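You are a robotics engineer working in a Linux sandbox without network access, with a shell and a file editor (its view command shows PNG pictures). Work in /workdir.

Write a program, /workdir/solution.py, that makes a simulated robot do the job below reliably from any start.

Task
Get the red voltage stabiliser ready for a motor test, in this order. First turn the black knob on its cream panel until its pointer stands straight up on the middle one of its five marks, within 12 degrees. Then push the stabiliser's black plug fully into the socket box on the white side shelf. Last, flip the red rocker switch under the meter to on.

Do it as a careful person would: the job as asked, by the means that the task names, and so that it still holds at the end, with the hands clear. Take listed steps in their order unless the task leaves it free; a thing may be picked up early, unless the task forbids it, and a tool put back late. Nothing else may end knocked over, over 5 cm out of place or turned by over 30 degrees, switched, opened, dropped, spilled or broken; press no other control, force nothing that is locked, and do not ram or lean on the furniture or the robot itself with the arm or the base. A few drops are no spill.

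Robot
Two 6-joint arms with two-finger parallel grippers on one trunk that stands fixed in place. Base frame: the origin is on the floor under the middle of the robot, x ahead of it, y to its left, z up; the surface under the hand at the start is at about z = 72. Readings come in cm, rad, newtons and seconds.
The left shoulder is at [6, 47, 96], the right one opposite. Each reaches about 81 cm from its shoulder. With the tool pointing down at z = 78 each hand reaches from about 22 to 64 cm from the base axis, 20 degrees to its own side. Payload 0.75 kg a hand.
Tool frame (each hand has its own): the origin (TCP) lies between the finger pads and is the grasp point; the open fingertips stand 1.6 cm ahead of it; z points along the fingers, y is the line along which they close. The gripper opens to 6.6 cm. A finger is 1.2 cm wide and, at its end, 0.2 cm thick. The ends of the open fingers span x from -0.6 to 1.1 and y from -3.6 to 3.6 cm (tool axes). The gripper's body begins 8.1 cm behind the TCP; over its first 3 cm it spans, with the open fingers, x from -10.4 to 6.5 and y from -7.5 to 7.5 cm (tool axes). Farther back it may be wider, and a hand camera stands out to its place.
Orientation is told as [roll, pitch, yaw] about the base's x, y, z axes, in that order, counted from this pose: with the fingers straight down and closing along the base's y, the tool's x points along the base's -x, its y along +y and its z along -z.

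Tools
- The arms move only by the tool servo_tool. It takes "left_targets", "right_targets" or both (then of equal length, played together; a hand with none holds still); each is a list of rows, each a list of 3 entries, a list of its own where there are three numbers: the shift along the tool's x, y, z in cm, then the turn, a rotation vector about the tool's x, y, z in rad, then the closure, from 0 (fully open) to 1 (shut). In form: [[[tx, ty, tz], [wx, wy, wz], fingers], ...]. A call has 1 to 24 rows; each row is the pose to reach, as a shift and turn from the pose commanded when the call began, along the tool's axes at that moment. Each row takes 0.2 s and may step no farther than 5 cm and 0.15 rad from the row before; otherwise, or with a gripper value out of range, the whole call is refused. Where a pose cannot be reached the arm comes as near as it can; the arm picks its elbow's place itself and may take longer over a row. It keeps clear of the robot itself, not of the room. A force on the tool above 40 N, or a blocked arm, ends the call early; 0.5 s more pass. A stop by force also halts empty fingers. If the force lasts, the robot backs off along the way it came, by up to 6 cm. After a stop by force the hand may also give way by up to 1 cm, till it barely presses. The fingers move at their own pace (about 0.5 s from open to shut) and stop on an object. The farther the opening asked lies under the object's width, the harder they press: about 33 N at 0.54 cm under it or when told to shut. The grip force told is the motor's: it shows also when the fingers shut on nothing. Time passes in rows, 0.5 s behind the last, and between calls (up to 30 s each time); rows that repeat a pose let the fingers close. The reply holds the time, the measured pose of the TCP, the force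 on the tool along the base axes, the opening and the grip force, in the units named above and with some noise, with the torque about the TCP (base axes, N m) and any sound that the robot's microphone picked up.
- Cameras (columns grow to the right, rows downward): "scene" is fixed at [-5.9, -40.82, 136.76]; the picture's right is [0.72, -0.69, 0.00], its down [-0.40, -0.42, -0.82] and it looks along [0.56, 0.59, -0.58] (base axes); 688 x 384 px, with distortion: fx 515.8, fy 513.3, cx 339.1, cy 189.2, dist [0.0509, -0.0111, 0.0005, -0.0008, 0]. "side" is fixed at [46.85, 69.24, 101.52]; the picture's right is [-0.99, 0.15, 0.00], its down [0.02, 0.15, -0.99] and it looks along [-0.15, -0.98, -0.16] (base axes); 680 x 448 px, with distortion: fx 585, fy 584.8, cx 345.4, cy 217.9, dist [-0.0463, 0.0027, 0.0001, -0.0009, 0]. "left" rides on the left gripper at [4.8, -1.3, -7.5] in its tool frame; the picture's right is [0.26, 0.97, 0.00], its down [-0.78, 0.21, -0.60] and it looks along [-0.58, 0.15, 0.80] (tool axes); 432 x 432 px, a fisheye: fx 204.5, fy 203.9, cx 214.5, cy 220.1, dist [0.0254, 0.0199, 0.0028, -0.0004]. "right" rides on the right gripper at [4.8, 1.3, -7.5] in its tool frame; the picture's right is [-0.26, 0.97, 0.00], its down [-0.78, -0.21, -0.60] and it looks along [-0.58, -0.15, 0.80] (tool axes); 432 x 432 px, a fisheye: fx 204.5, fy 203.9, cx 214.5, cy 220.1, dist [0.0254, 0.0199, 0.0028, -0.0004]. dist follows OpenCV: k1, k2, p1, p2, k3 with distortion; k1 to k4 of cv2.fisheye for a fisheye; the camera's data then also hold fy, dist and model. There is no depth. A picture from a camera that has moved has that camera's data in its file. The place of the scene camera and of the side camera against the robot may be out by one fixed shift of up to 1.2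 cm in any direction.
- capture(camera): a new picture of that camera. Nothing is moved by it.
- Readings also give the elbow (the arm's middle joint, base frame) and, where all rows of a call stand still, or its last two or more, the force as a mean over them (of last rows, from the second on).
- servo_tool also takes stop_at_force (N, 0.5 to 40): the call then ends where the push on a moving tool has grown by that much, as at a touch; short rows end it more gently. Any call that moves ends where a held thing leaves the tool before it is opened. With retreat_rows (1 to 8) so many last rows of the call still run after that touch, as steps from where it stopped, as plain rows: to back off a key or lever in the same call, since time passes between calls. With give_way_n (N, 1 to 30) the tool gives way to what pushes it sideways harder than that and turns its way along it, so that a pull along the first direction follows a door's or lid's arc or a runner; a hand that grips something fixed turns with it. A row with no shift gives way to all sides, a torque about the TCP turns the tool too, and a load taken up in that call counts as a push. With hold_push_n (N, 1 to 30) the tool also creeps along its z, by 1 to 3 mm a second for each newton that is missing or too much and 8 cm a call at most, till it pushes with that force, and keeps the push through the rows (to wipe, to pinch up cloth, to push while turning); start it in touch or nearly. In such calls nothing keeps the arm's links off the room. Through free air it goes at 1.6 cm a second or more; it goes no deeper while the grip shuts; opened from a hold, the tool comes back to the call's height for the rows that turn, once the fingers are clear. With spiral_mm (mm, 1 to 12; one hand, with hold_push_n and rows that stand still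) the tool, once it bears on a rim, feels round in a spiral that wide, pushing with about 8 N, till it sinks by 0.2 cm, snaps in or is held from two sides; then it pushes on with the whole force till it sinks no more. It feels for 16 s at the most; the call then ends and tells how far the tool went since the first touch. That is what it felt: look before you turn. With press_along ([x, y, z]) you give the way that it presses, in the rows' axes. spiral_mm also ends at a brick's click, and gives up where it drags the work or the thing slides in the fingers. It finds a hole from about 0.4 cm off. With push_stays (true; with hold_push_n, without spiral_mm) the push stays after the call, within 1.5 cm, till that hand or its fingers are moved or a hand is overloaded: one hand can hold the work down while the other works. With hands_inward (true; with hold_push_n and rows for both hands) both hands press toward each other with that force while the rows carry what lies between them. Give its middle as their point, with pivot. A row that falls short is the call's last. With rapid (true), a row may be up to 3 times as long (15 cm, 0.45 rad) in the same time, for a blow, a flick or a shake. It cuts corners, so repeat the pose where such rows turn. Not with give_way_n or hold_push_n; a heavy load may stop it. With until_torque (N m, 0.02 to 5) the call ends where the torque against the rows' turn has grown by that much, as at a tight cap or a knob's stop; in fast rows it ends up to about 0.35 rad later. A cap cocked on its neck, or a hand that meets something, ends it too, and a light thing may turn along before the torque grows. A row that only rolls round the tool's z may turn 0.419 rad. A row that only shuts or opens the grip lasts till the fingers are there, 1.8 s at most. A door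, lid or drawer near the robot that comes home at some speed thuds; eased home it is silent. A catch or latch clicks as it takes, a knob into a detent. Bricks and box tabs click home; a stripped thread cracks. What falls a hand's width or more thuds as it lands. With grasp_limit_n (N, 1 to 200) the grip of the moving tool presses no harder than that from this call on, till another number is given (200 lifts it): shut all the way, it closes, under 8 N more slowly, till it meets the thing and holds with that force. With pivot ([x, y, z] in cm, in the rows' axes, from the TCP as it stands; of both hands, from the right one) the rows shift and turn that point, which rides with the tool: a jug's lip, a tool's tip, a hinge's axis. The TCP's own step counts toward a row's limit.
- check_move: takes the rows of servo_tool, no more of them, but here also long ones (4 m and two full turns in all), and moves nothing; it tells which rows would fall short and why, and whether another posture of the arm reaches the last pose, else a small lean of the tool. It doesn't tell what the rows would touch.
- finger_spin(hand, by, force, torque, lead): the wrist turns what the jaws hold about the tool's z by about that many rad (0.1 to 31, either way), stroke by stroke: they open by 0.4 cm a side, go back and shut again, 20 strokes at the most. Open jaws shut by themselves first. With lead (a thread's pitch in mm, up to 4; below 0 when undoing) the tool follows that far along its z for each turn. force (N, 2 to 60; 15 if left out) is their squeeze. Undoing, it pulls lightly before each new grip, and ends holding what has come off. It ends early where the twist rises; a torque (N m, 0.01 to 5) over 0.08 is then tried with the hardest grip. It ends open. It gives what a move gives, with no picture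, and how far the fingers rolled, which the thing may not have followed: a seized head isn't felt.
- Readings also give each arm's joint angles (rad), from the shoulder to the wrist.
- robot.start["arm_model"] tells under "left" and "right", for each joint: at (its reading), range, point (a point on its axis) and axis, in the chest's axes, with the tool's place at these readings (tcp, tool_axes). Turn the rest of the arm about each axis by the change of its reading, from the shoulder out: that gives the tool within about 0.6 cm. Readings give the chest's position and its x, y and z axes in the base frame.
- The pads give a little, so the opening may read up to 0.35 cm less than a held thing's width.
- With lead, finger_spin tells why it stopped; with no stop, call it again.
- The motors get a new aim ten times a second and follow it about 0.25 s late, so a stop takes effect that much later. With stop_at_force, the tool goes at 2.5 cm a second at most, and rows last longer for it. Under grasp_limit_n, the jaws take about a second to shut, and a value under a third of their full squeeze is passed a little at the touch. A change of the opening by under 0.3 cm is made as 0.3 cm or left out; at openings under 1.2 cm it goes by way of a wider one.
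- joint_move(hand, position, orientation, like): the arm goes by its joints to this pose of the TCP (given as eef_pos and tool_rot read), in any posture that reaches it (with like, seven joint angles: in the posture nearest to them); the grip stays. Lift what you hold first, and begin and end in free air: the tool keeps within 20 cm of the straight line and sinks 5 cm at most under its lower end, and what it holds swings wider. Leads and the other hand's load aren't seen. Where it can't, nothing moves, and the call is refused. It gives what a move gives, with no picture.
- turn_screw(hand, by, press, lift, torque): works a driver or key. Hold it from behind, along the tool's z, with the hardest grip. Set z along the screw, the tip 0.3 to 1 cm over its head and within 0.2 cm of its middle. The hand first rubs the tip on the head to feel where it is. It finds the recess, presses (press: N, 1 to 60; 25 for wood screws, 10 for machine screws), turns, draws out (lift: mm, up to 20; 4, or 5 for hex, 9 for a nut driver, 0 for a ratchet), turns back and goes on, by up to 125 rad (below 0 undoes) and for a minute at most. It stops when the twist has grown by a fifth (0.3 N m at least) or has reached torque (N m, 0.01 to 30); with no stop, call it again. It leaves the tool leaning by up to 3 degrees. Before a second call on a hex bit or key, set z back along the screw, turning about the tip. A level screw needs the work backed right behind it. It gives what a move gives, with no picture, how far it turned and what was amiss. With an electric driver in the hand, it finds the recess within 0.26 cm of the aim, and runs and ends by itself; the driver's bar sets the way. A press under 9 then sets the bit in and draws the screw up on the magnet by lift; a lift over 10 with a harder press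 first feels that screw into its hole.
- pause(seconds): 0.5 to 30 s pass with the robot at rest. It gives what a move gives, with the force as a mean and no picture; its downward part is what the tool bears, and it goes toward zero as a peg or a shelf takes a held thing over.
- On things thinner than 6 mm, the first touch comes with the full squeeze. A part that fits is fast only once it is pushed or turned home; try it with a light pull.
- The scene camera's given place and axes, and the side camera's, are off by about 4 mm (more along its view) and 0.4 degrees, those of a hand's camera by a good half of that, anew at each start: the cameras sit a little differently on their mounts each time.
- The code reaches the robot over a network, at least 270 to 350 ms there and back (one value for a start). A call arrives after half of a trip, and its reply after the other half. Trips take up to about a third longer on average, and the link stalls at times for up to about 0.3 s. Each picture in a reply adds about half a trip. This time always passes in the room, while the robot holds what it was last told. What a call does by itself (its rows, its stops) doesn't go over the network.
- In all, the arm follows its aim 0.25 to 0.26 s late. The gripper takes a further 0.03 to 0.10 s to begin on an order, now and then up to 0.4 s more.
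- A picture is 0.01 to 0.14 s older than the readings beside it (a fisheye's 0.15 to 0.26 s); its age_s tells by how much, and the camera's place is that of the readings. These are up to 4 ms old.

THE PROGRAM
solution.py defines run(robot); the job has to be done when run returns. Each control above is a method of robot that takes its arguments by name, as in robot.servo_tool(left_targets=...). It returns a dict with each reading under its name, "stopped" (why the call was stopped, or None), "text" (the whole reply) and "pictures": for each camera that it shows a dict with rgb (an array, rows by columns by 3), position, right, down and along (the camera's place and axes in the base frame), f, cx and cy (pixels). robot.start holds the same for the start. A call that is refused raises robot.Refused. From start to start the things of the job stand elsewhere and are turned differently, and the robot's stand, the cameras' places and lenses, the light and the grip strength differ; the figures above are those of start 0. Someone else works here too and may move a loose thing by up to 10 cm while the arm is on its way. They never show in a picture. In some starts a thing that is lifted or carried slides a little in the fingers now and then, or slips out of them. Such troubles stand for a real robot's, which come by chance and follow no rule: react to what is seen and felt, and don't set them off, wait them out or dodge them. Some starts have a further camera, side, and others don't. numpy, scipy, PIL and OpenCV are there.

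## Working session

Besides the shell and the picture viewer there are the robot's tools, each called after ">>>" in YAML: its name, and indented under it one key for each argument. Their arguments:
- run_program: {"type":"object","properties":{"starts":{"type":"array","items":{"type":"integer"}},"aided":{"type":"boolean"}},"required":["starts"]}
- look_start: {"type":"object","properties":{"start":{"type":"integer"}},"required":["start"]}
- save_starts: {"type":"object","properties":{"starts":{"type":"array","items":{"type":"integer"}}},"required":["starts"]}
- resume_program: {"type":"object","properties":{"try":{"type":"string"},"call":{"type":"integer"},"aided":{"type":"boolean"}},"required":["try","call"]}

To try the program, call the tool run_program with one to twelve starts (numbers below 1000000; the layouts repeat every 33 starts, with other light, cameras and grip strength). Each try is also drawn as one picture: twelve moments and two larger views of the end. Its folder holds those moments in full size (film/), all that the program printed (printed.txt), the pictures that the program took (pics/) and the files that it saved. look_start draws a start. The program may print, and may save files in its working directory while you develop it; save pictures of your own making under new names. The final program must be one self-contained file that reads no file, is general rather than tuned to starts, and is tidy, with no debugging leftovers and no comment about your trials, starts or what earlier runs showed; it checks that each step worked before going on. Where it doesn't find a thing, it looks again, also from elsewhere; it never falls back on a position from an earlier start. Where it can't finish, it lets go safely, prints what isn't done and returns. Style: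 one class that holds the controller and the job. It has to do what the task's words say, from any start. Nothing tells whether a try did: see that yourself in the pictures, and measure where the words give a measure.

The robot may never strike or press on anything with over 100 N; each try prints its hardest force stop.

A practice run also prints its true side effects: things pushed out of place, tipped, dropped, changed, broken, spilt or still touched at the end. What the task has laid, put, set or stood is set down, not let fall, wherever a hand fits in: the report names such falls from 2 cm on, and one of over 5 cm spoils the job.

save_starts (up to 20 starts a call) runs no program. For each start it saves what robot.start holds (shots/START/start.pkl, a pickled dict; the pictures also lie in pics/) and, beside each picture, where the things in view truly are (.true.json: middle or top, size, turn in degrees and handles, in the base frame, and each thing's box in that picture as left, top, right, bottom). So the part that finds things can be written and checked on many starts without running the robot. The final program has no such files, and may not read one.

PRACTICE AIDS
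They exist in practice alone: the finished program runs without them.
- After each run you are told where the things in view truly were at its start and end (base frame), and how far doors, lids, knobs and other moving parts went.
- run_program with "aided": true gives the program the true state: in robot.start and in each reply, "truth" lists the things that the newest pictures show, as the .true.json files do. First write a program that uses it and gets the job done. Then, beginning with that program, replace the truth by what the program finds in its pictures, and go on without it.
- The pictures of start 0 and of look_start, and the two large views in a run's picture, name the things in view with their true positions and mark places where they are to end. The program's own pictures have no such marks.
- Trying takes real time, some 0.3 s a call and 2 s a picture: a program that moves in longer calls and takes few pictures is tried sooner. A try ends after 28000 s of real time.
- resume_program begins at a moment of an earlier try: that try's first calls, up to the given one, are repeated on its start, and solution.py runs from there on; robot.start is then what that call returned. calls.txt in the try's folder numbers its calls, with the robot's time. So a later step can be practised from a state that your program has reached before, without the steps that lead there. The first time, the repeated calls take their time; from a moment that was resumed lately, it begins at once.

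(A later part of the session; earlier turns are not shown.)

View /workdir/dev/m.png

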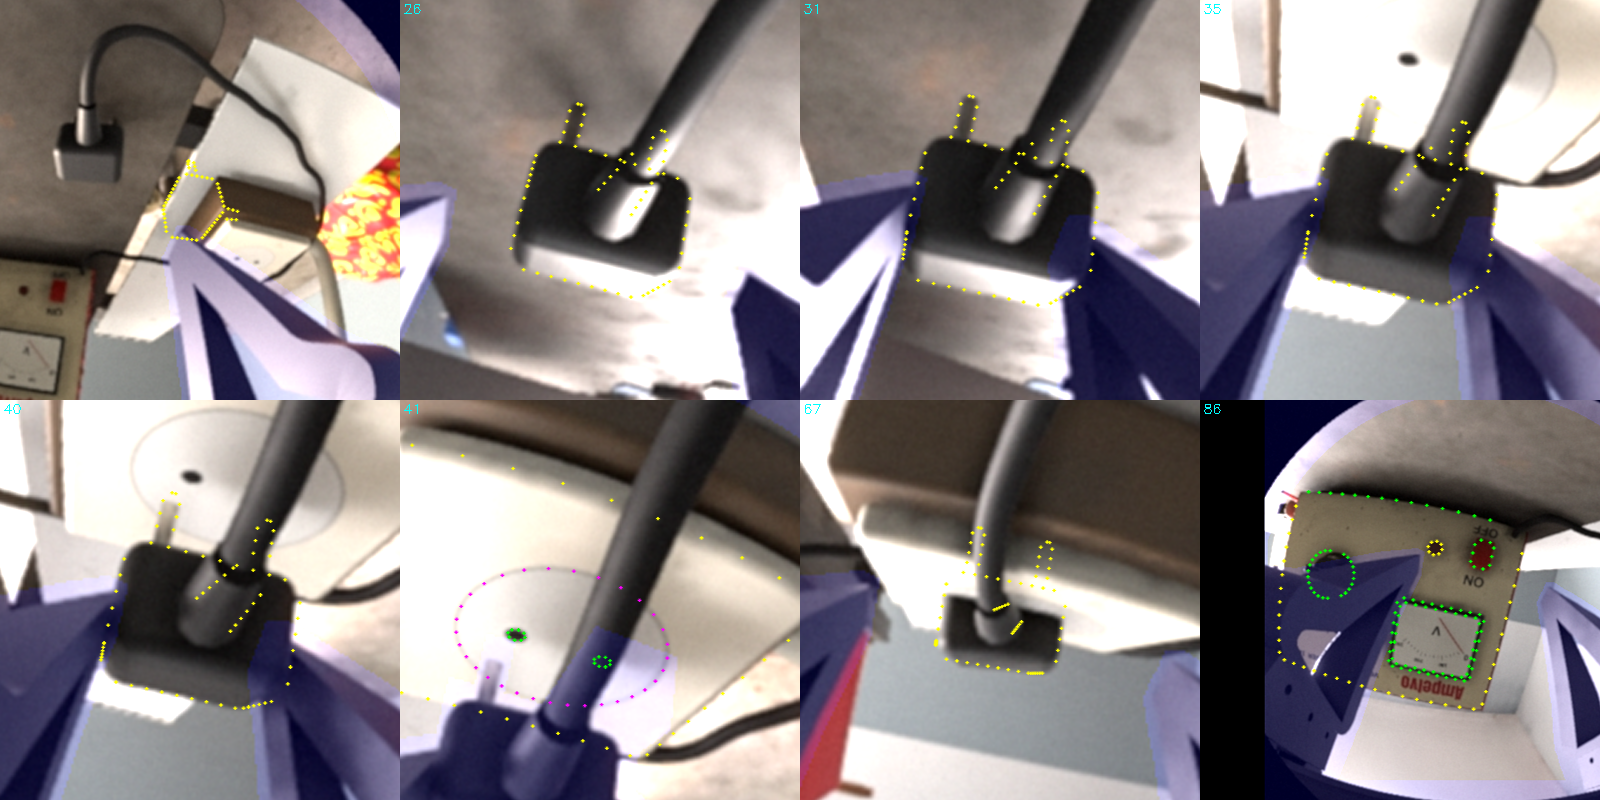

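```bash
cd /workdir && wc -l src/*.py dev/*.py && cat src/00_head.py src/10_vision.py
```

```text
    66 src/00_head.py
   214 src/10_vision.py
   219 src/20_shapes.py
   139 src/30_arm.py
   202 src/40_control.py
   131 src/50_look.py
    49 src/60_knob.py
   144 src/70_plug.py
    23 src/80_switch.py
    24 dev/a10.py
    45 dev/a11.py
    34 dev/a12.py
     6 dev/a13.py
    24 dev/a14.py
    15 dev/a15.py
    36 dev/a16.py
    19 dev/a17.py
    14 dev/a18.py
    15 dev/a2.py
    13 dev/a3.py
    17 dev/a4.py
    10 dev/a5.py
    14 dev/a6.py
    14 dev/a7.py
     5 dev/a8.py
    13 dev/a9.py
    17 dev/b1.py
    13 dev/b2.py
    13 dev/b3.py
    40 dev/base.py
    17 dev/c1.py
    31 dev/c10.py
    22 dev/c2.py
     8 dev/c3.py
    11 dev/c4.py
    14 dev/c5.py
     9 dev/c6.py
     2 dev/c7.py
     8 dev/c8.py
    22 dev/c9.py
    20 dev/calib.py
    27 dev/cam.py
   103 dev/core0.py
    28 dev/e1.py
    37 dev/e2.py
    27 dev/e3.py
    16 dev/e4.py
    12 dev/e5.py
    36 dev/e6.py
    60 dev/hook.py
    25 dev/kin.py
    42 dev/lib.py
    13 dev/mont.py
    16 dev/plot.py
    11 dev/summ.py
    22 dev/t1.py
    22 dev/t2.py
    10 dev/t3.py
     8 dev/tr.py
  2267 total
"""Set the stabiliser's knob, plug the stabiliser in and switch it on.

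Lengths are in cm and angles in rad. A pose is a 4 x 4 matrix; world poses are in the base frame.
"""
import itertools
from types import SimpleNamespace

import cv2
import numpy as np
from scipy.optimize import least_squares, nnls
from scipy.spatial.transform import Rotation

UP = np.array([0.0, 0.0, 1.0])
HANDS = ("left", "right")
TOOL_DOWN = np.diag([-1.0, 1.0, -1.0])
DEG = np.pi / 180


def unit(v):
    v = np.asarray(v, float)
    return v / np.maximum(np.linalg.norm(v, axis=-1, keepdims=True), 1e-12)


def pose(shift=(0, 0, 0), turn=(0, 0, 0)):
    """A pose from a shift and a rotation vector or matrix."""
    turn = np.asarray(turn, float)
    T = np.eye(4)
    T[:3, :3] = turn if turn.ndim == 2 else cv2.Rodrigues(turn)[0]
    T[:3, 3] = shift
    return T


def inv(T):
    return pose(-T[:3, :3].T @ T[:3, 3], T[:3, :3].T)


def rotvec(T):
    return Rotation.from_matrix(T[:3, :3]).as_rotvec()


def apply(T, points):
    return np.asarray(points, float) @ T[:3, :3].T + T[:3, 3]


def facing(place, z, x):
    """The pose at `place` with this z axis and its x axis as near to `x` as can be."""
    z = unit(z)
    x = unit(np.asarray(x, float) - z * np.dot(x, z))
    return pose(place, np.column_stack([x, np.cross(z, x), z]))


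def blend(A, B, t):
    step = inv(A) @ B
    return A @ pose(t * step[:3, 3], t * rotvec(step))


def gap(A, B):
    """Distance and angle between two poses."""
    return np.linalg.norm(A[:3, 3] - B[:3, 3]), np.linalg.norm(rotvec(inv(A) @ B))


def box_distance(points, T, low, high):
    local = apply(inv(T), points)
    out = np.maximum(np.asarray(low) - local, local - np.asarray(high))
    return np.linalg.norm(np.maximum(out, 0), axis=-1) + np.minimum(out.max(-1), 0)


# ---------------------------------------------------------------------------- pictures

def project(view, points):
    """Pixels of points that are given in the camera's axes."""
    pic = view.pic
    d = pic.get("dist", np.zeros(5))
    x, y, z = np.moveaxis(points, -1, 0)
    if pic.get("model") == "fisheye":
        r = np.maximum(np.hypot(x, y), 1e-9)
        t = np.arctan2(r, z)
        s = t * t
        k = t * (1 + s * (d[0] + s * (d[1] + s * (d[2] + s * d[3])))) / r
        u, v = x * k, y * k
    else:
        x, y = x / np.maximum(z, 1e-3), y / np.maximum(z, 1e-3)
        s = np.minimum(x * x + y * y, 1.5)
        k = 1 + s * (d[0] + s * (d[1] + s * d[4]))
        u = x * k + 2 * d[2] * x * y + d[3] * (s + 2 * x * x)
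        v = y * k + d[2] * (s + 2 * y * y) + 2 * d[3] * x * y
    pixels = np.stack([pic["f"] * u + pic["cx"], pic.get("fy", pic["f"]) * v + pic["cy"]], -1)
    return np.clip(pixels, -3000, 3000)


def sight(view, pixels):
    """World directions of pixels."""
    pic = view.pic
    flat = (np.reshape(pixels, (-1, 2)) - (pic["cx"], pic["cy"])) / (pic["f"], pic.get("fy", pic["f"]))
    r = np.maximum(np.linalg.norm(flat, axis=1, keepdims=True), 1e-9)
    t = np.linspace(0, 1.5 if pic.get("model") == "fisheye" else 0.85, 200)
    radius = project(view, np.column_stack([np.sin(t), 0 * t, np.cos(t)]))[:, 0] - pic["cx"]
    t = np.interp(r, radius / pic["f"], t)
    return np.hstack([flat / r * np.sin(t), np.cos(t)]) @ view.place[:3, :3].T


def on_level(view, pixels, height):
    """World points at this height that the pixels show (far away for rays that miss it)."""
    rays, eye = sight(view, pixels), view.place[:3, 3]
    return eye + rays * ((height - eye[2]) / np.minimum(rays[:, 2:], -1e-3))


def sample(image, pixels):
    flat = np.asarray(pixels, np.float32).reshape(-1, pixels.shape[-2], 2)
    values = cv2.remap(image, flat, None, cv2.INTER_LINEAR, borderMode=cv2.BORDER_CONSTANT)
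    return values.reshape(pixels.shape[:-1] + image.shape[2:])


def make_view(pic, place):
    """A picture with its camera's pose, prepared for finding edges."""
    rgb = np.asarray(pic["rgb"], np.float32)
    view = SimpleNamespace(pic=pic, place=place, rgb=rgb, maps=None)
    view.light = cv2.GaussianBlur(np.sqrt(rgb @ np.float32([0.2, 0.6, 0.2]) + 4), (0, 0), 0.7)
    soft = cv2.GaussianBlur(rgb, (0, 0), 1.3)
    view.tint = np.sqrt(soft[..., 0] + 4) - np.sqrt(soft[..., 2] + 4)
    view.free = np.zeros(rgb.shape[:2], np.float32)
    view.free[3:-3, 3:-3] = 1
    if pic.get("model") == "fisheye":
        rows, columns = np.indices(view.free.shape)
        view.free *= np.hypot(columns - pic["cx"], rows - pic["cy"]) < 1.1 * pic["f"]
    return view


def hide(view, corners):
    """Leave out what lies behind the polygon with these world corners."""
    t = np.linspace(0, 1, 9)[:, None]
    border = np.vstack([a + t * (b - a) for a, b in zip(corners, np.roll(corners, -1, 0))])
    cv2.fillPoly(view.free, [np.int32(np.round(project(view, apply(inv(view.place), border))))], 0)


# An outline is an array of rows (point, tangent, kind). Seen in the picture, a STEP is brighter
# on the left of its tangent, an EDGE is a step either way and a LINE is thin and dark.
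STEP, EDGE, LINE = 0, 1, 2


def path(corners, kind, spacing=0.5, closed=False):
    corners = np.asarray(corners, float)
    rows = []
    for a, b in zip(corners, np.roll(corners, -1, 0) if closed else corners[1:]):
        n = max(1, round(np.linalg.norm(b - a) / spacing))
        rows += [np.r_[a + (b - a) * (i + 0.5) / n, unit(b - a), kind] for i in range(n)]
    return np.array(rows)


def ring(x, y, z, radius, kind, count, bright_inside=False):
    t = np.arange(count) * 2 * np.pi / count
    c, s, one, way = np.cos(t), np.sin(t), np.ones(count), 1 if bright_inside else -1
    return np.column_stack([x + radius * c, y + radius * s, z * one,
                            -way * s, way * c, 0 * one, kind * one])


def frame(x, y, z, width, height, kind, spacing=0.5, bright_inside=False):
    turns = [(-1, -1), (1, -1), (1, 1), (-1, 1)][::1 if bright_inside else -1]
    return path([(x + a * width / 2, y + b * height / 2, z) for a, b in turns], kind, spacing, True)


def drawn(view, shape, T):
    """The outline of `shape` at the world pose T, with its pixels and their normals."""
    seen = inv(view.place) @ T
    outline = shape(inv(seen)[:3, 3])
    points = apply(seen, outline[:, :3])
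    pixels = project(view, points)
    along = unit(project(view, points + 0.01 * outline[:, 3:6] @ seen[:3, :3].T) - pixels)
    return outline, pixels, np.column_stack([along[:, 1], -along[:, 0]])


def edge_maps(view, pad):
    """How well each pixel answers to each kind of edge in each of 16 directions."""
    if view.maps is None:
        slopes = [[cv2.Sobel(image, cv2.CV_32F, dx, 1 - dx, scale=1 / 8) for dx in (1, 0)]
                  for image in (cv2.GaussianBlur(view.light, (0, 0), 0.7), 2 * view.tint)]
        total = sum(gx * gx + gy * gy for gx, gy in slopes) + 0.012
        maps = np.zeros((2, 16) + view.free.shape, np.float32)
        for k in range(16):
            c, s = np.cos(k * np.pi / 8), np.sin(k * np.pi / 8)
            light, tint = [np.float32(gx * c + gy * s) for gx, gy in slopes]
            either = ((light * light + tint * tint) / total) ** 2
            for kind, answer in ((STEP, either * (light > 0)), (EDGE, either)):
                answer = cv2.blur(cv2.dilate(answer, np.ones((3, 3))), (3, 3))
                maps[kind, k] = np.where(view.free > 0, answer, 0.15)
        view.maps = np.pad(maps, ((0, 0), (0, 0), (pad, pad), (pad, pad)), constant_values=0.15)
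    return view.maps


def search(view, shape, guesses, radius, keep=4, stride=2):
    """Slide each guess over the picture by up to `radius` pixels.

    Gives the best few as (score, guess, the pixel to which the guess's origin has slid).
    """
    pad = 128
    maps = edge_maps(view, pad)
    windows = np.lib.stride_tricks.sliding_window_view(maps, (2 * radius + 1,) * 2, (2, 3))
    found = []
    for T in guesses:
        outline, pixels, normals = drawn(view, shape, T)
        corner = np.clip(np.int32(np.round(pixels)) + pad - radius, 0,
                         np.array(windows.shape[3:1:-1]) - 1)
        way = np.int32(np.round(np.arctan2(normals[:, 1], normals[:, 0]) * 8 / np.pi)) % 16
        kind = np.minimum(np.int32(outline[:, 6]), EDGE)
        score = windows[kind, way, corner[:, 1], corner[:, 0], ::stride, ::stride].mean(0)
        row, column = np.unravel_index(score.argmax(), score.shape)
        origin = project(view, apply(inv(view.place), T[:3, 3]))
        found.append((score.max(), T, origin + np.array([column, row]) * stride - radius))
    return sorted(found, key=lambda item: -item[0])[:keep]


def swung(view, T, pixel):
    """The pose T, turned about the camera until its origin shows at this pixel."""
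    eye = view.place[:3, 3]
    old, new = unit(T[:3, 3] - eye), sight(view, pixel)[0]
    axis = np.cross(old, new)
    return pose(eye, unit(axis) * np.arctan2(np.linalg.norm(axis), old @ new)) @ pose(-eye) @ T


def nearest_edges(view, kinds, pixels, normals, reach):
    """For each outline point, the way along its normal to a fitting edge, and its strength."""
    steps = np.arange(-2 * reach - 4, 2 * reach + 5) / 2
    grid = pixels[:, None] + steps[:, None] * normals[:, None]
    side = 0.7 * normals[:, None, ::-1] * (1, -1)
    light, tint = [sum(sample(image, grid + k * side) for k in (-1, 0, 1)) / 3
                   for image in (view.light, view.tint)]
    rise, change = [image[:, 4:-2] - image[:, 2:-4] for image in (light, tint)]
    dip = 0.8 * (np.minimum(light[:, 6:], light[:, :-6]) - light[:, 3:-3])
    answer = np.choose(np.int32(kinds)[:, None], [rise, np.hypot(rise, 2 * change), dip])
    answer = np.maximum(answer, 0) * (sample(view.free, grid[:, 3:-3]) > 0.99)
    before, middle, after = answer[:, :-2], answer[:, 1:-1], answer[:, 2:]
    strength = middle ** 2 / (middle ** 2 + 0.012) * ((middle >= before) & (middle > after))
    steps = steps[4:-4]
    best = (strength * middle ** 0.25 * np.exp(-0.7 * (steps / reach) ** 2)).argmax(1)
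    a, b, c, strength = [v[np.arange(len(best)), best] for v in (before, middle, after, strength)]
    return steps[best] + np.clip(0.25 * (c - a) / np.maximum(2 * b - a - c, 1e-6), -0.3, 0.3), strength


def refine(view, shape, T, spread, prior=None, reaches=(5, 4, 3, 2, 2, 1.5)):
    """Fit the pose T to the picture's edges.

    `spread` tells how far it may stray from `prior`, in shifts and turns along the prior's axes.
    Gives the pose, the share of the visible outline that lies on edges and the share in view.
    """
    prior = T if prior is None else prior
    stiffness = np.diag(1 / np.square(spread))
    back = inv(view.place)
    for reach in reaches:
        outline, pixels, normals = drawn(view, shape, T)
        way, strength = nearest_edges(view, outline[:, 6], pixels, normals, reach)
        goal = pixels + way[:, None] * normals
        slopes = np.column_stack([
            ((project(view, apply(back @ T @ pose(d[:3], d[3:]), outline[:, :3])) - pixels)
             * normals).sum(1) for d in 1e-4 * np.eye(6)]) / 1e-4
        for _ in range(3):
            miss = ((goal - project(view, apply(back @ T, outline[:, :3]))) * normals).sum(1)
            weight = 2 * strength / (1 + (miss / (0.35 * reach)) ** 2) ** 2
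            off = inv(prior) @ T
            step = np.linalg.solve((slopes.T * weight) @ slopes + stiffness,
                                   (slopes.T * weight) @ miss - stiffness @ np.r_[off[:3, 3], rotvec(off)])
            T = T @ pose(step[:3], step[3:])
    free = sample(view.free, pixels) > 0.99
    return T, (strength * np.exp(-(miss / 1.0) ** 2))[free].sum() / max(free.sum(), 1), free.mean()


def locate(view, shape, guess, spread, radius, tries=60):
    """Find a shape near a guessed pose: gives the pose, its fit and the share of it in view."""
    random = np.random.default_rng(0)
    best = refine(view, shape, guess, spread)
    centre = guess
    for scale in (1, 0.5, 0.25):
        draws = scale * np.asarray(spread) * random.uniform(-1.3, 1.3, (tries, 6))
        origin = project(view, apply(inv(view.place), centre[:3, 3]))
        guesses = [swung(view, centre @ pose(d[:3], d[3:]), origin) for d in draws]
        for _, T, pixel in search(view, shape, guesses, max(4, int(radius * scale ** 2)), 4):
            fit = refine(view, shape, swung(view, T, pixel), spread, guess)
            best = max(best, fit, key=lambda f: f[1] * min(f[2] + 0.4, 1))
        centre = best[0]
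    return best
```

```bash
cd /workdir && cat src/20_shapes.py src/30_arm.py
```

```text
# ---------------------------------------------------------------------------- the things
# A shape gives its outline as seen from `eye`, both in the thing's own axes.
# Panel: origin on the bench under its middle, x to the viewer's right, y up, z out of it.
# Socket: origin between its holes, x along them, z up.
# Plug: origin in the middle of its body, x along its two pins, the cord toward -y, z up.

CASE = (-10.75, 0, -29.5), (10.75, 17.2, 0)
KNOB = np.array([4.25, 7.6, 0.0])
ROCKER = np.array([-7.37, 3.69, 0.0])
PLUG_HALF = np.array([1.7, 1.2, 1.2])
PIN_X, PIN_END = 1.05, 2.8
FINGERTIP = np.array([-0.13, 0.0, 1.6])
PIPE = (7.1, -0.8, -9), (9.1, 1.4, 150)
BENCH, SOCKET_TOP, LOOSE_HEIGHT = 72.0, 73.4, 4.3


def rod(eye, axis, centres, radii, stations, kind=EDGE):
    """The outline of the hull of round rods that run along one axis."""
    across = [(axis + 1) % 3, (axis + 2) % 3]
    way = np.asarray(centres, float) - eye[across]
    far, mean = np.linalg.norm(way, axis=1), way.mean(0)
    bearing = np.arctan2(mean[0] * way[:, 1] - mean[1] * way[:, 0], way @ mean)
    if np.ptp(bearing) > 2.4 or far.min() < 1.2 * np.max(radii):
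        return np.zeros((0, 7))
    rows = np.zeros((2, len(stations), 7))
    for side, row in zip((-1, 1), rows):
        k = (side * bearing + np.max(radii) / far).argmax()
        t = np.arctan2(way[k, 1], way[k, 0]) + side * (np.pi / 2 + np.arcsin(np.mean(radii) / far[k]))
        row[:, axis], row[:, 6] = stations, kind
        row[:, across] = centres[k] + np.outer(radii, (np.cos(t), np.sin(t)))
        row[:, 3:6] = unit(row[-1, :3] - row[0, :3])
    return rows.reshape(-1, 7)


def raised(eye, outline, height):
    """The outline of a dark boss: at its foot on the viewer's side, at its top on the other."""
    rows = outline.copy()
    outward = np.column_stack([-rows[:, 4], rows[:, 3]])
    rows[((eye[:2] - rows[:, :2]) * outward).sum(1) < 0, 2] = height
    return rows


def panel_shape(eye):
    return np.vstack([
        raised(eye, frame(-5.26, 11.11, 0, 6.86, 5.69, STEP, 0.8), 0.41),
        frame(-5.26, 11.11, 0.39, 6.28, 5.11, STEP, 0.75, bright_inside=True),
        raised(eye, frame(*ROCKER, 1.42, 2.06, STEP, 0.65), 0.55),
        ring(-3.76, 3.99, 0.09, 0.54, EDGE, 8),
        raised(eye, ring(*KNOB, 1.85, STEP, 24), 1.35),
        path([(-10.49, 2, 0), (-10.49, 16.93, 0), (10.43, 16.93, 0), (10.43, 1.5, 0)], EDGE, 1.3),
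        path([(-8, 0.73, 0), (10, 0.73, 0)], STEP, 1.3)])


SOCKET_OUTLINE = np.vstack([frame(0, 0, -0.1, 8.3, 8.3, EDGE, 0.8), ring(0, 0, 0, 2.46, LINE, 32),
                            ring(PIN_X, 0, 0, 0.2, STEP, 8), ring(-PIN_X, 0, 0, 0.2, STEP, 8)])


def socket_shape(eye):
    return SOCKET_OUTLINE


def plug_shape(eye):
    core, body = PLUG_HALF - 0.4, []
    for axis, count in enumerate((9, 6, 6)):
        b, c = core[(axis + 1) % 3], core[(axis + 2) % 3]
        body.append(rod(eye, axis, [(b, c), (b, -c), (-b, c), (-b, -c)], 0.4,
                        np.linspace(-1, 1, count) * core[axis]))
    parts = np.vstack(
        [rod(eye, 1, [(0, 0)], np.linspace(0.4, 0.26, 6), np.linspace(-1.4, -3.1, 6))]
        + [rod(eye, 2, [(x, 0)], 0.175, np.linspace(-1.4, -2.65, 5)) for x in (-PIN_X, PIN_X)]
        + [(x + d, 0.15 * np.sign(eye[1]), -PIN_END, 1, 0, 0, EDGE) for x in (-PIN_X, PIN_X) for d in (-0.04, 0.04)])
    toward = parts[:, None, :3] + np.linspace(0, 5, 21)[:, None] * unit(eye - parts[:, :3])[:, None]
    return np.vstack(body + [parts[(np.abs(toward) - PLUG_HALF).max(2).min(1) > 0.05]])


def finger_shape(eye):
    """The open fingers, in the tool's axes."""
    lines = [[(0.86, 3.3, 1.6), (-0.13, 3.3, 1.6), (-2.53, 3.95, -5.22)],
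             [(-1.71, 4.0, -5.58), (0.22, 3.49, -0.15), (1.05, 3.88, -4.3)],
             [(0.86, 3.3, 1.6), (1.85, 3.92, -3.79)], [(0.84, 3.55, 1.6), (1.91, 5.63, -3.6)],
             [(-1.71, 4.0, -5.58), (1.37, 4.04, -5.59)]]
    return np.vstack([path(np.multiply(line, (1, side, 1)), EDGE) for line in lines for side in (-1, 1)])


def hide_fingers(view, tool, opening):
    corners = np.array([(1.1, 0.3, 1.75), (1, -0.12, 1.75), (-0.3, -0.12, 1.75), (-2.8, 0.5, -5.2),
                        (-2.2, 0.5, -8), (2.9, 0.5, -8), (3.1, 2.4, -5.4), (2.1, 2.4, -3.6)])
    for side in (-1, 1):
        hide(view, apply(tool, (corners + (0, opening / 2, 0)) * (1, side, 1)))
    view.free[385:] = 0


def upright_panel(x, y, heading):
    out = np.array([np.cos(heading), np.sin(heading), 0])
    return facing((x, y, BENCH), out, np.cross(UP, out))


def find_case(views):
    """The panel's pose, roughly, from the red of the stabiliser's case in the pictures."""
    low, high = np.array(CASE)
    grid = (np.array(list(itertools.product(range(5), repeat=2))) + 0.5) / 5
    points, normals, areas = [], [], []
    for axis, end in ((0, 0), (0, 1), (1, 1), (2, 0), (2, 1)):
        points.append(low + np.insert(grid, axis, end, 1) * (high - low))
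        normals.append(np.tile(np.eye(3)[axis] * (2 * end - 1), (len(grid), 1)))
        areas.append(np.full(len(grid), np.delete(high - low, axis).prod()))
    points, normals, areas = np.vstack(points), np.vstack(normals), np.concatenate(areas)
    is_front = normals[:, 2] > 0
    reds = []
    for view in views:
        r, g, b = np.moveaxis(cv2.GaussianBlur(view.rgb, (0, 0), 1.5), -1, 0)
        red = (r - 2 * g + b) / (r + g + b + 30)
        red = np.clip((red - np.median(red[view.free > 0]) - 0.03) / 0.04, 0, 1) * (r > b)
        reds.append(cv2.GaussianBlur(np.float32(red - 0.25) * view.free, (0, 0), 2))

    def score(places):
        frames = np.array([upright_panel(x, y, heading) for x, y, heading in places])
        world = points @ frames[:, :3, :3].transpose(0, 2, 1) + frames[:, None, :3, 3]
        outward = normals @ frames[:, :3, :3].transpose(0, 2, 1)
        total = 0
        for view, red in zip(views, reds):
            eye = view.place[:3, 3]
            nearness = np.linalg.norm(eye - (50, 0, BENCH)) / np.linalg.norm(eye - world, axis=-1)
            shown = np.maximum((unit(eye - world) * outward).sum(-1), 0) * areas * nearness ** 2
            seen = sample(red, project(view, apply(inv(view.place), world)))
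            total = total + (shown * np.where(is_front, -np.maximum(seen, 0), seen)).sum(1)
        return total

    random = np.random.default_rng(0)
    places = np.array([(x, y, np.arctan2(-y, -x) + turn * DEG) for x in range(20, 80, 4)
                       for y in range(-60, 61, 4) for turn in (-20, 0, 20)])
    for scale in (1, 0.6, 0.35, 0.2):
        best = places[score(places).argmax()]
        places = np.vstack([best, best + scale * random.normal(size=(200, 3)) * (3, 3, 0.1)])
    return upright_panel(*best)


def scan(view, shape, stances, region, spread, keep=8):
    """Search a picture for a thing that rests in one of these stances (poses over the origin).

    `region` tells which world points come into question. Gives (fit, pose) pairs, best first.
    """
    height, (rows, columns) = stances[0][2, 3], view.free.shape
    tiles = np.array([(u, v) for v in range(24, rows, 48) for u in range(24, columns, 48)], float)
    found = []
    for pixel, point in zip(tiles, on_level(view, tiles, height)):
        u, v = np.int32(pixel)
        if region(point) and view.free[v - 24:v + 24, u - 24:u + 24].mean() > 0.25:
            found += search(view, shape, [pose(point - UP * height) @ T for T in stances], 24, 2)
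    fits = []
    for _, T, pixel in sorted(found, key=lambda item: -item[0])[:2 * keep]:
        T = pose(on_level(view, pixel, height)[0], T[:3, :3])
        T, fit, shown = refine(view, shape, T, spread, reaches=(3, 2, 2, 1.5, 1.5))
        fits.append((fit * min(shown + 0.2, 1), T))
    return sorted(fits, key=lambda item: -item[0])[:keep]


def agreed(findings, chance):
    """Rank the poses found in several pictures by how far their fits, together, beat chance."""
    ranked = []
    for fit, T in sorted(itertools.chain(*findings), key=lambda item: -item[0]):
        support = [max([other - chance for other, U in found if gap(T, U)[0] < 3.5] + [0]) for found in findings]
        ranked.append((sum(support) + 0.5 * fit, T))
    poses = []
    for _, T in sorted(ranked, key=lambda item: -item[0]):
        if all(gap(T, U)[0] > 3.5 for U in poses):
            poses.append(T)
    return poses


def pointer_angle(view, panel):
    """How far clockwise from straight up the knob points, or None where that doesn't show.

    The pointer is a white stroke on one half of a dark bar whose long edges may glint.
    """
    def ridge(across, width):
        return (1 - (across / width) ** 2 / 2) * np.exp(-(across / width) ** 2 / 4)

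    face = np.array([(x, y, 2.15) for x, y in itertools.product(np.arange(-20, 21) * 0.08, repeat=2)
                     if np.hypot(x, y) < 1.6])
    seen = sample(view.light, project(view, apply(inv(view.place) @ panel, KNOB + face)))
    seen = seen - np.median(seen)
    fits = []
    for angle, aside in itertools.product(np.arange(-110, 111, 2) * DEG, np.linspace(-0.12, 0.12, 5)):
        across, along, _ = apply(pose((aside, 0, 0), UP * angle), face).T
        parts = [ridge(across, 0.11) * np.clip((along - 0.4) / 0.3, 0, 1),
                 ridge(across - 0.29, 0.09), ridge(across + 0.29, 0.09)]
        weights, rest = nnls(np.column_stack(parts), seen)
        fits.append((seen @ seen - rest ** 2, angle, weights[0]))
    score, angle, white = max(fits)
    rival = max(other for other, turn, _ in fits if abs(turn - angle) > 25 * DEG)
    return angle if white > 1 and score > 1.3 * rival else None


def knob_grip(panel, pitch, roll):
    """The tool's pose on the knob: pitched down, then rolled anticlockwise about the knob's axis."""
    lean = facing((0, 0, 1.3), (0, -np.sin(pitch), -np.cos(pitch)), (0, -1, 0))
    return panel @ pose(KNOB, UP * roll) @ lean @ pose((-0.33, 0, -1))


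def plug_grip(side, tilt):
    """The tool's pose in the plug's axes: across its body, leaning toward one side of its y."""
    return facing((0, 0, 0.4), (0, side * np.sin(tilt), -np.cos(tilt)), -UP) @ pose((-0.33, 0, -0.7))


def hide_plug(view, plug):
    corners = np.array(list(itertools.product((-1, 1), repeat=3)))
    boxes = [((0, 0, 0), PLUG_HALF + 0.1), ((0, -3, 0), (0.45, 2, 0.45))]
    for middle, half in boxes + [((x, 0, -2), (0.27, 0.27, 1.05)) for x in (-PIN_X, PIN_X)]:
        pixels = project(view, apply(inv(view.place) @ plug, middle + corners * half))
        cv2.fillConvexPoly(view.free, cv2.convexHull(np.int32(np.round(pixels))), 0)


def rocker_touch(panel, pitch, turn, height):
    """The tool's pose with its shut fingertips this far out from the rocker's upper half."""
    lean = facing((0, 0, 0), (0, -np.sin(pitch), -np.cos(pitch)), (0, -1, 0))
    return panel @ pose(ROCKER + (0, 0.55, height), (0, turn, 0)) @ lean @ pose(-FINGERTIP)


# ---------------------------------------------------------------------------- the arms
# Joints, from the shoulder out: waist, shoulder, elbow, forearm roll, wrist pitch, wrist roll.

# How far the command has to lead each joint while it moves down (first row) or up.
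LAG = np.array([[-3, -33, -7, -5, -8, -3], [3, 10, 10, 3, 3, 5]]) / 1000


def camera_place(pic):
    left, _, right = np.linalg.svd(np.column_stack([pic["right"], pic["down"], pic["along"]]))
    return pose(pic["position"], left @ right)


def tool_reading(readings, hand):
    turn = Rotation.from_euler("xyz", readings[hand + "_tool_rot"]).as_matrix()
    return pose(readings[hand + "_eef_pos"], turn @ TOOL_DOWN)


def describe_arm(start, hand):
    """The arm's build, and its state as the controller keeps it."""
    model = start["arm_model"][hand]
    points, axes = np.array(model["point"]), np.array(model["axis"])
    upper, fore, tool = points[3] - points[1], points[5] - points[3], model["tcp"] - points[5]
    sign = np.sign([axes[0, 2], 1, 1, axes[4] @ fore, 1, axes[6] @ tool])
    heading = sign[0] * model["at"][0]
    aim = tool_reading(start, hand)
    return SimpleNamespace(
        hand=hand, sign=sign, shoulder=points[1] + start["chest position"],
        links=np.linalg.norm([upper, fore, tool], axis=1),
        crook=np.arctan2(upper[:2] @ (np.cos(heading), np.sin(heading)), upper[2]) - model["at"][1],
        limits=np.sort(np.delete(model["range"], 2, 0) * sign[:, None], 1),
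        told_mount=inv(aim) @ camera_place(start["pictures"][hand]), mount=None,
        offset=np.zeros(6), calibrated=False, lag=LAG.copy(), aim=aim, closure=0.0, holding=False)


def chain(arm, q):
    """Tool poses, elbows and wrists for rows of joint angles."""
    q = np.atleast_2d(q)

    def link(length, slope):
        return length * np.column_stack([np.sin(slope) * np.cos(q[:, 0]),
                                         np.sin(slope) * np.sin(q[:, 0]), np.cos(slope)])

    elbows = arm.shoulder + link(arm.links[0], q[:, 1] + arm.crook)
    wrists = elbows + link(arm.links[1], q[:, 1] + q[:, 2])
    turns = (Rotation.from_euler("ZY", np.column_stack([q[:, 0], q[:, 1] + q[:, 2]]))
             * Rotation.from_euler("ZYZ", q[:, 3:])).as_matrix()
    tools = np.tile(np.eye(4), (len(q), 1, 1))
    tools[:, :3, :3], tools[:, :3, 3] = turns, wrists + arm.links[2] * turns[:, :, 2]
    return tools, elbows, wrists


def forward(arm, q):
    return chain(arm, q)[0][0]


def twist(A, B):
    """The shift and turn from pose A to pose B, in A's axes."""
    step = inv(A) @ B
    return np.r_[step[:3, 3], rotvec(step)]


def polished(arm, q, T):
    """The joint angles q, corrected a little so that they give the tool pose T."""
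    tools = chain(arm, np.vstack([q, q + 1e-5 * np.eye(6)]))[0]
    weight = np.repeat([1.0, 20.0], 3)
    slopes = np.array([twist(tools[0], tool) * weight for tool in tools[1:]]) / 1e-5
    return q + np.linalg.solve(slopes @ slopes.T + 4 * np.eye(6), slopes @ (twist(tools[0], T) * weight))


def slack(arm, q):
    """How far the joints are from their stops and the elbow from being too straight.

    A stretched arm reads its own friction as a force that is large enough to stop it.
    """
    read = q - arm.offset
    return min((read - arm.limits[:, 0]).min(), (arm.limits[:, 1] - read).min(),
               (read[2] - arm.crook - 0.6) / 2)


def postures(arm, T, margin=0.04):
    """The joint angles, with the wrist bent either way, that give the tool pose T."""
    upper, fore, tool = arm.links
    wrist = T[:3, 3] - tool * T[:3, 2] - arm.shoulder
    span = np.linalg.norm(wrist)
    if not 10 < span < upper + fore - 0.05:
        return []
    heading = np.arctan2(wrist[1], wrist[0])
    lift = np.arccos(wrist[2] / span) - np.arccos((upper ** 2 + span ** 2 - fore ** 2) / (2 * upper * span))
    bend = np.pi - np.arccos((upper ** 2 + fore ** 2 - span ** 2) / (2 * upper * fore))
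    M = (pose(turn=UP * heading) @ pose(turn=(0, lift + bend, 0)))[:3, :3].T @ T[:3, :3]
    both = [np.array([heading, lift - arm.crook, bend + arm.crook,
                      np.arctan2(way * M[1, 2], way * M[0, 2]), way * np.arccos(np.clip(M[2, 2], -1, 1)),
                      np.arctan2(way * M[2, 1], -way * M[2, 0])]) for way in (1, -1)]
    return [q for q in both if slack(arm, q) >= margin]


def follow(arm, q, poses, margin=0.0):
    """The joint angles through these poses from q on, or None if the arm can't follow them."""
    path = []
    for T in poses:
        options = [p for p in postures(arm, T, margin) if np.abs(p - q).max() < 0.7]
        if not options:
            return None
        q = options[0]
        path.append(q)


def line(A, B, step=0.7, turn=0.05):
    """Poses along the straight way from A (left out) to B."""
    count = int(max(np.divide(gap(A, B), (step, turn)))) + 1
    return [blend(A, B, (k + 1) / count) for k in range(count)]


def joint_line(arm, a, b, step=3.0, turn=0.11):
    tools = chain(arm, np.linspace(a, b, 7))[0]
    far, angle = 6 * np.max([gap(A, B) for A, B in zip(tools, tools[1:])], 0)
    count = int(max(far / step, angle / turn, np.abs(b - a).max() / 0.2)) + 1
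    return np.linspace(a, b, count + 1)[1:]


def balls(arm, q, opening):
    """Spheres (centres for each row of q, radii) that fill the arm; 13 for fingers and load first."""
    finger = [(0.25, 0.1, 1.1, 0.5), (0, 0.3, -0.8, 1), (-1, 0.6, -3.3, 1.2), (1, 0.6, -3.3, 1.2),
              (-1.8, 1, -5.8, 1.4), (1.8, 1, -5.8, 1.4)]
    hand = np.array(
        [(x, side * (opening / 2 + y), z, r) for side in (-1, 1) for x, y, z, r in finger]
        + [(1.2, 0, 2, 2) if arm.holding else (0, 0, -9, 1)]
        + [(x, y, -9.6, 1.6) for x in (-1.8, 1.8) for y in (-6.2, -3, 0, 3, 6.2)]
        + [(x, y, z, 1.5) for y in (-1.1, 1.1) for x, z in ((-9, -10.3), (-7, -9.6), (-8.6, -12.5))]
        + [(5, arm.told_mount[1, 3], -8.3, 1.7), (0, 0, -13, 3.5), (0, 0, -17, 3.3), (-5, 0, -13, 2)])
    tools, elbows, wrists = chain(arm, q)
    t = np.linspace(0, 1, 7)[:, None]
    centres = np.concatenate([hand[:, :3] @ tools[:, :3, :3].transpose(0, 2, 1) + tools[:, None, :3, 3],
                              elbows[:, None] + t * (wrists - elbows)[:, None],
                              arm.shoulder + t[3:] * (elbows - arm.shoulder)[:, None]], 1)
    return centres, np.r_[hand[:, 3], np.full(11, 3.5)]
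```

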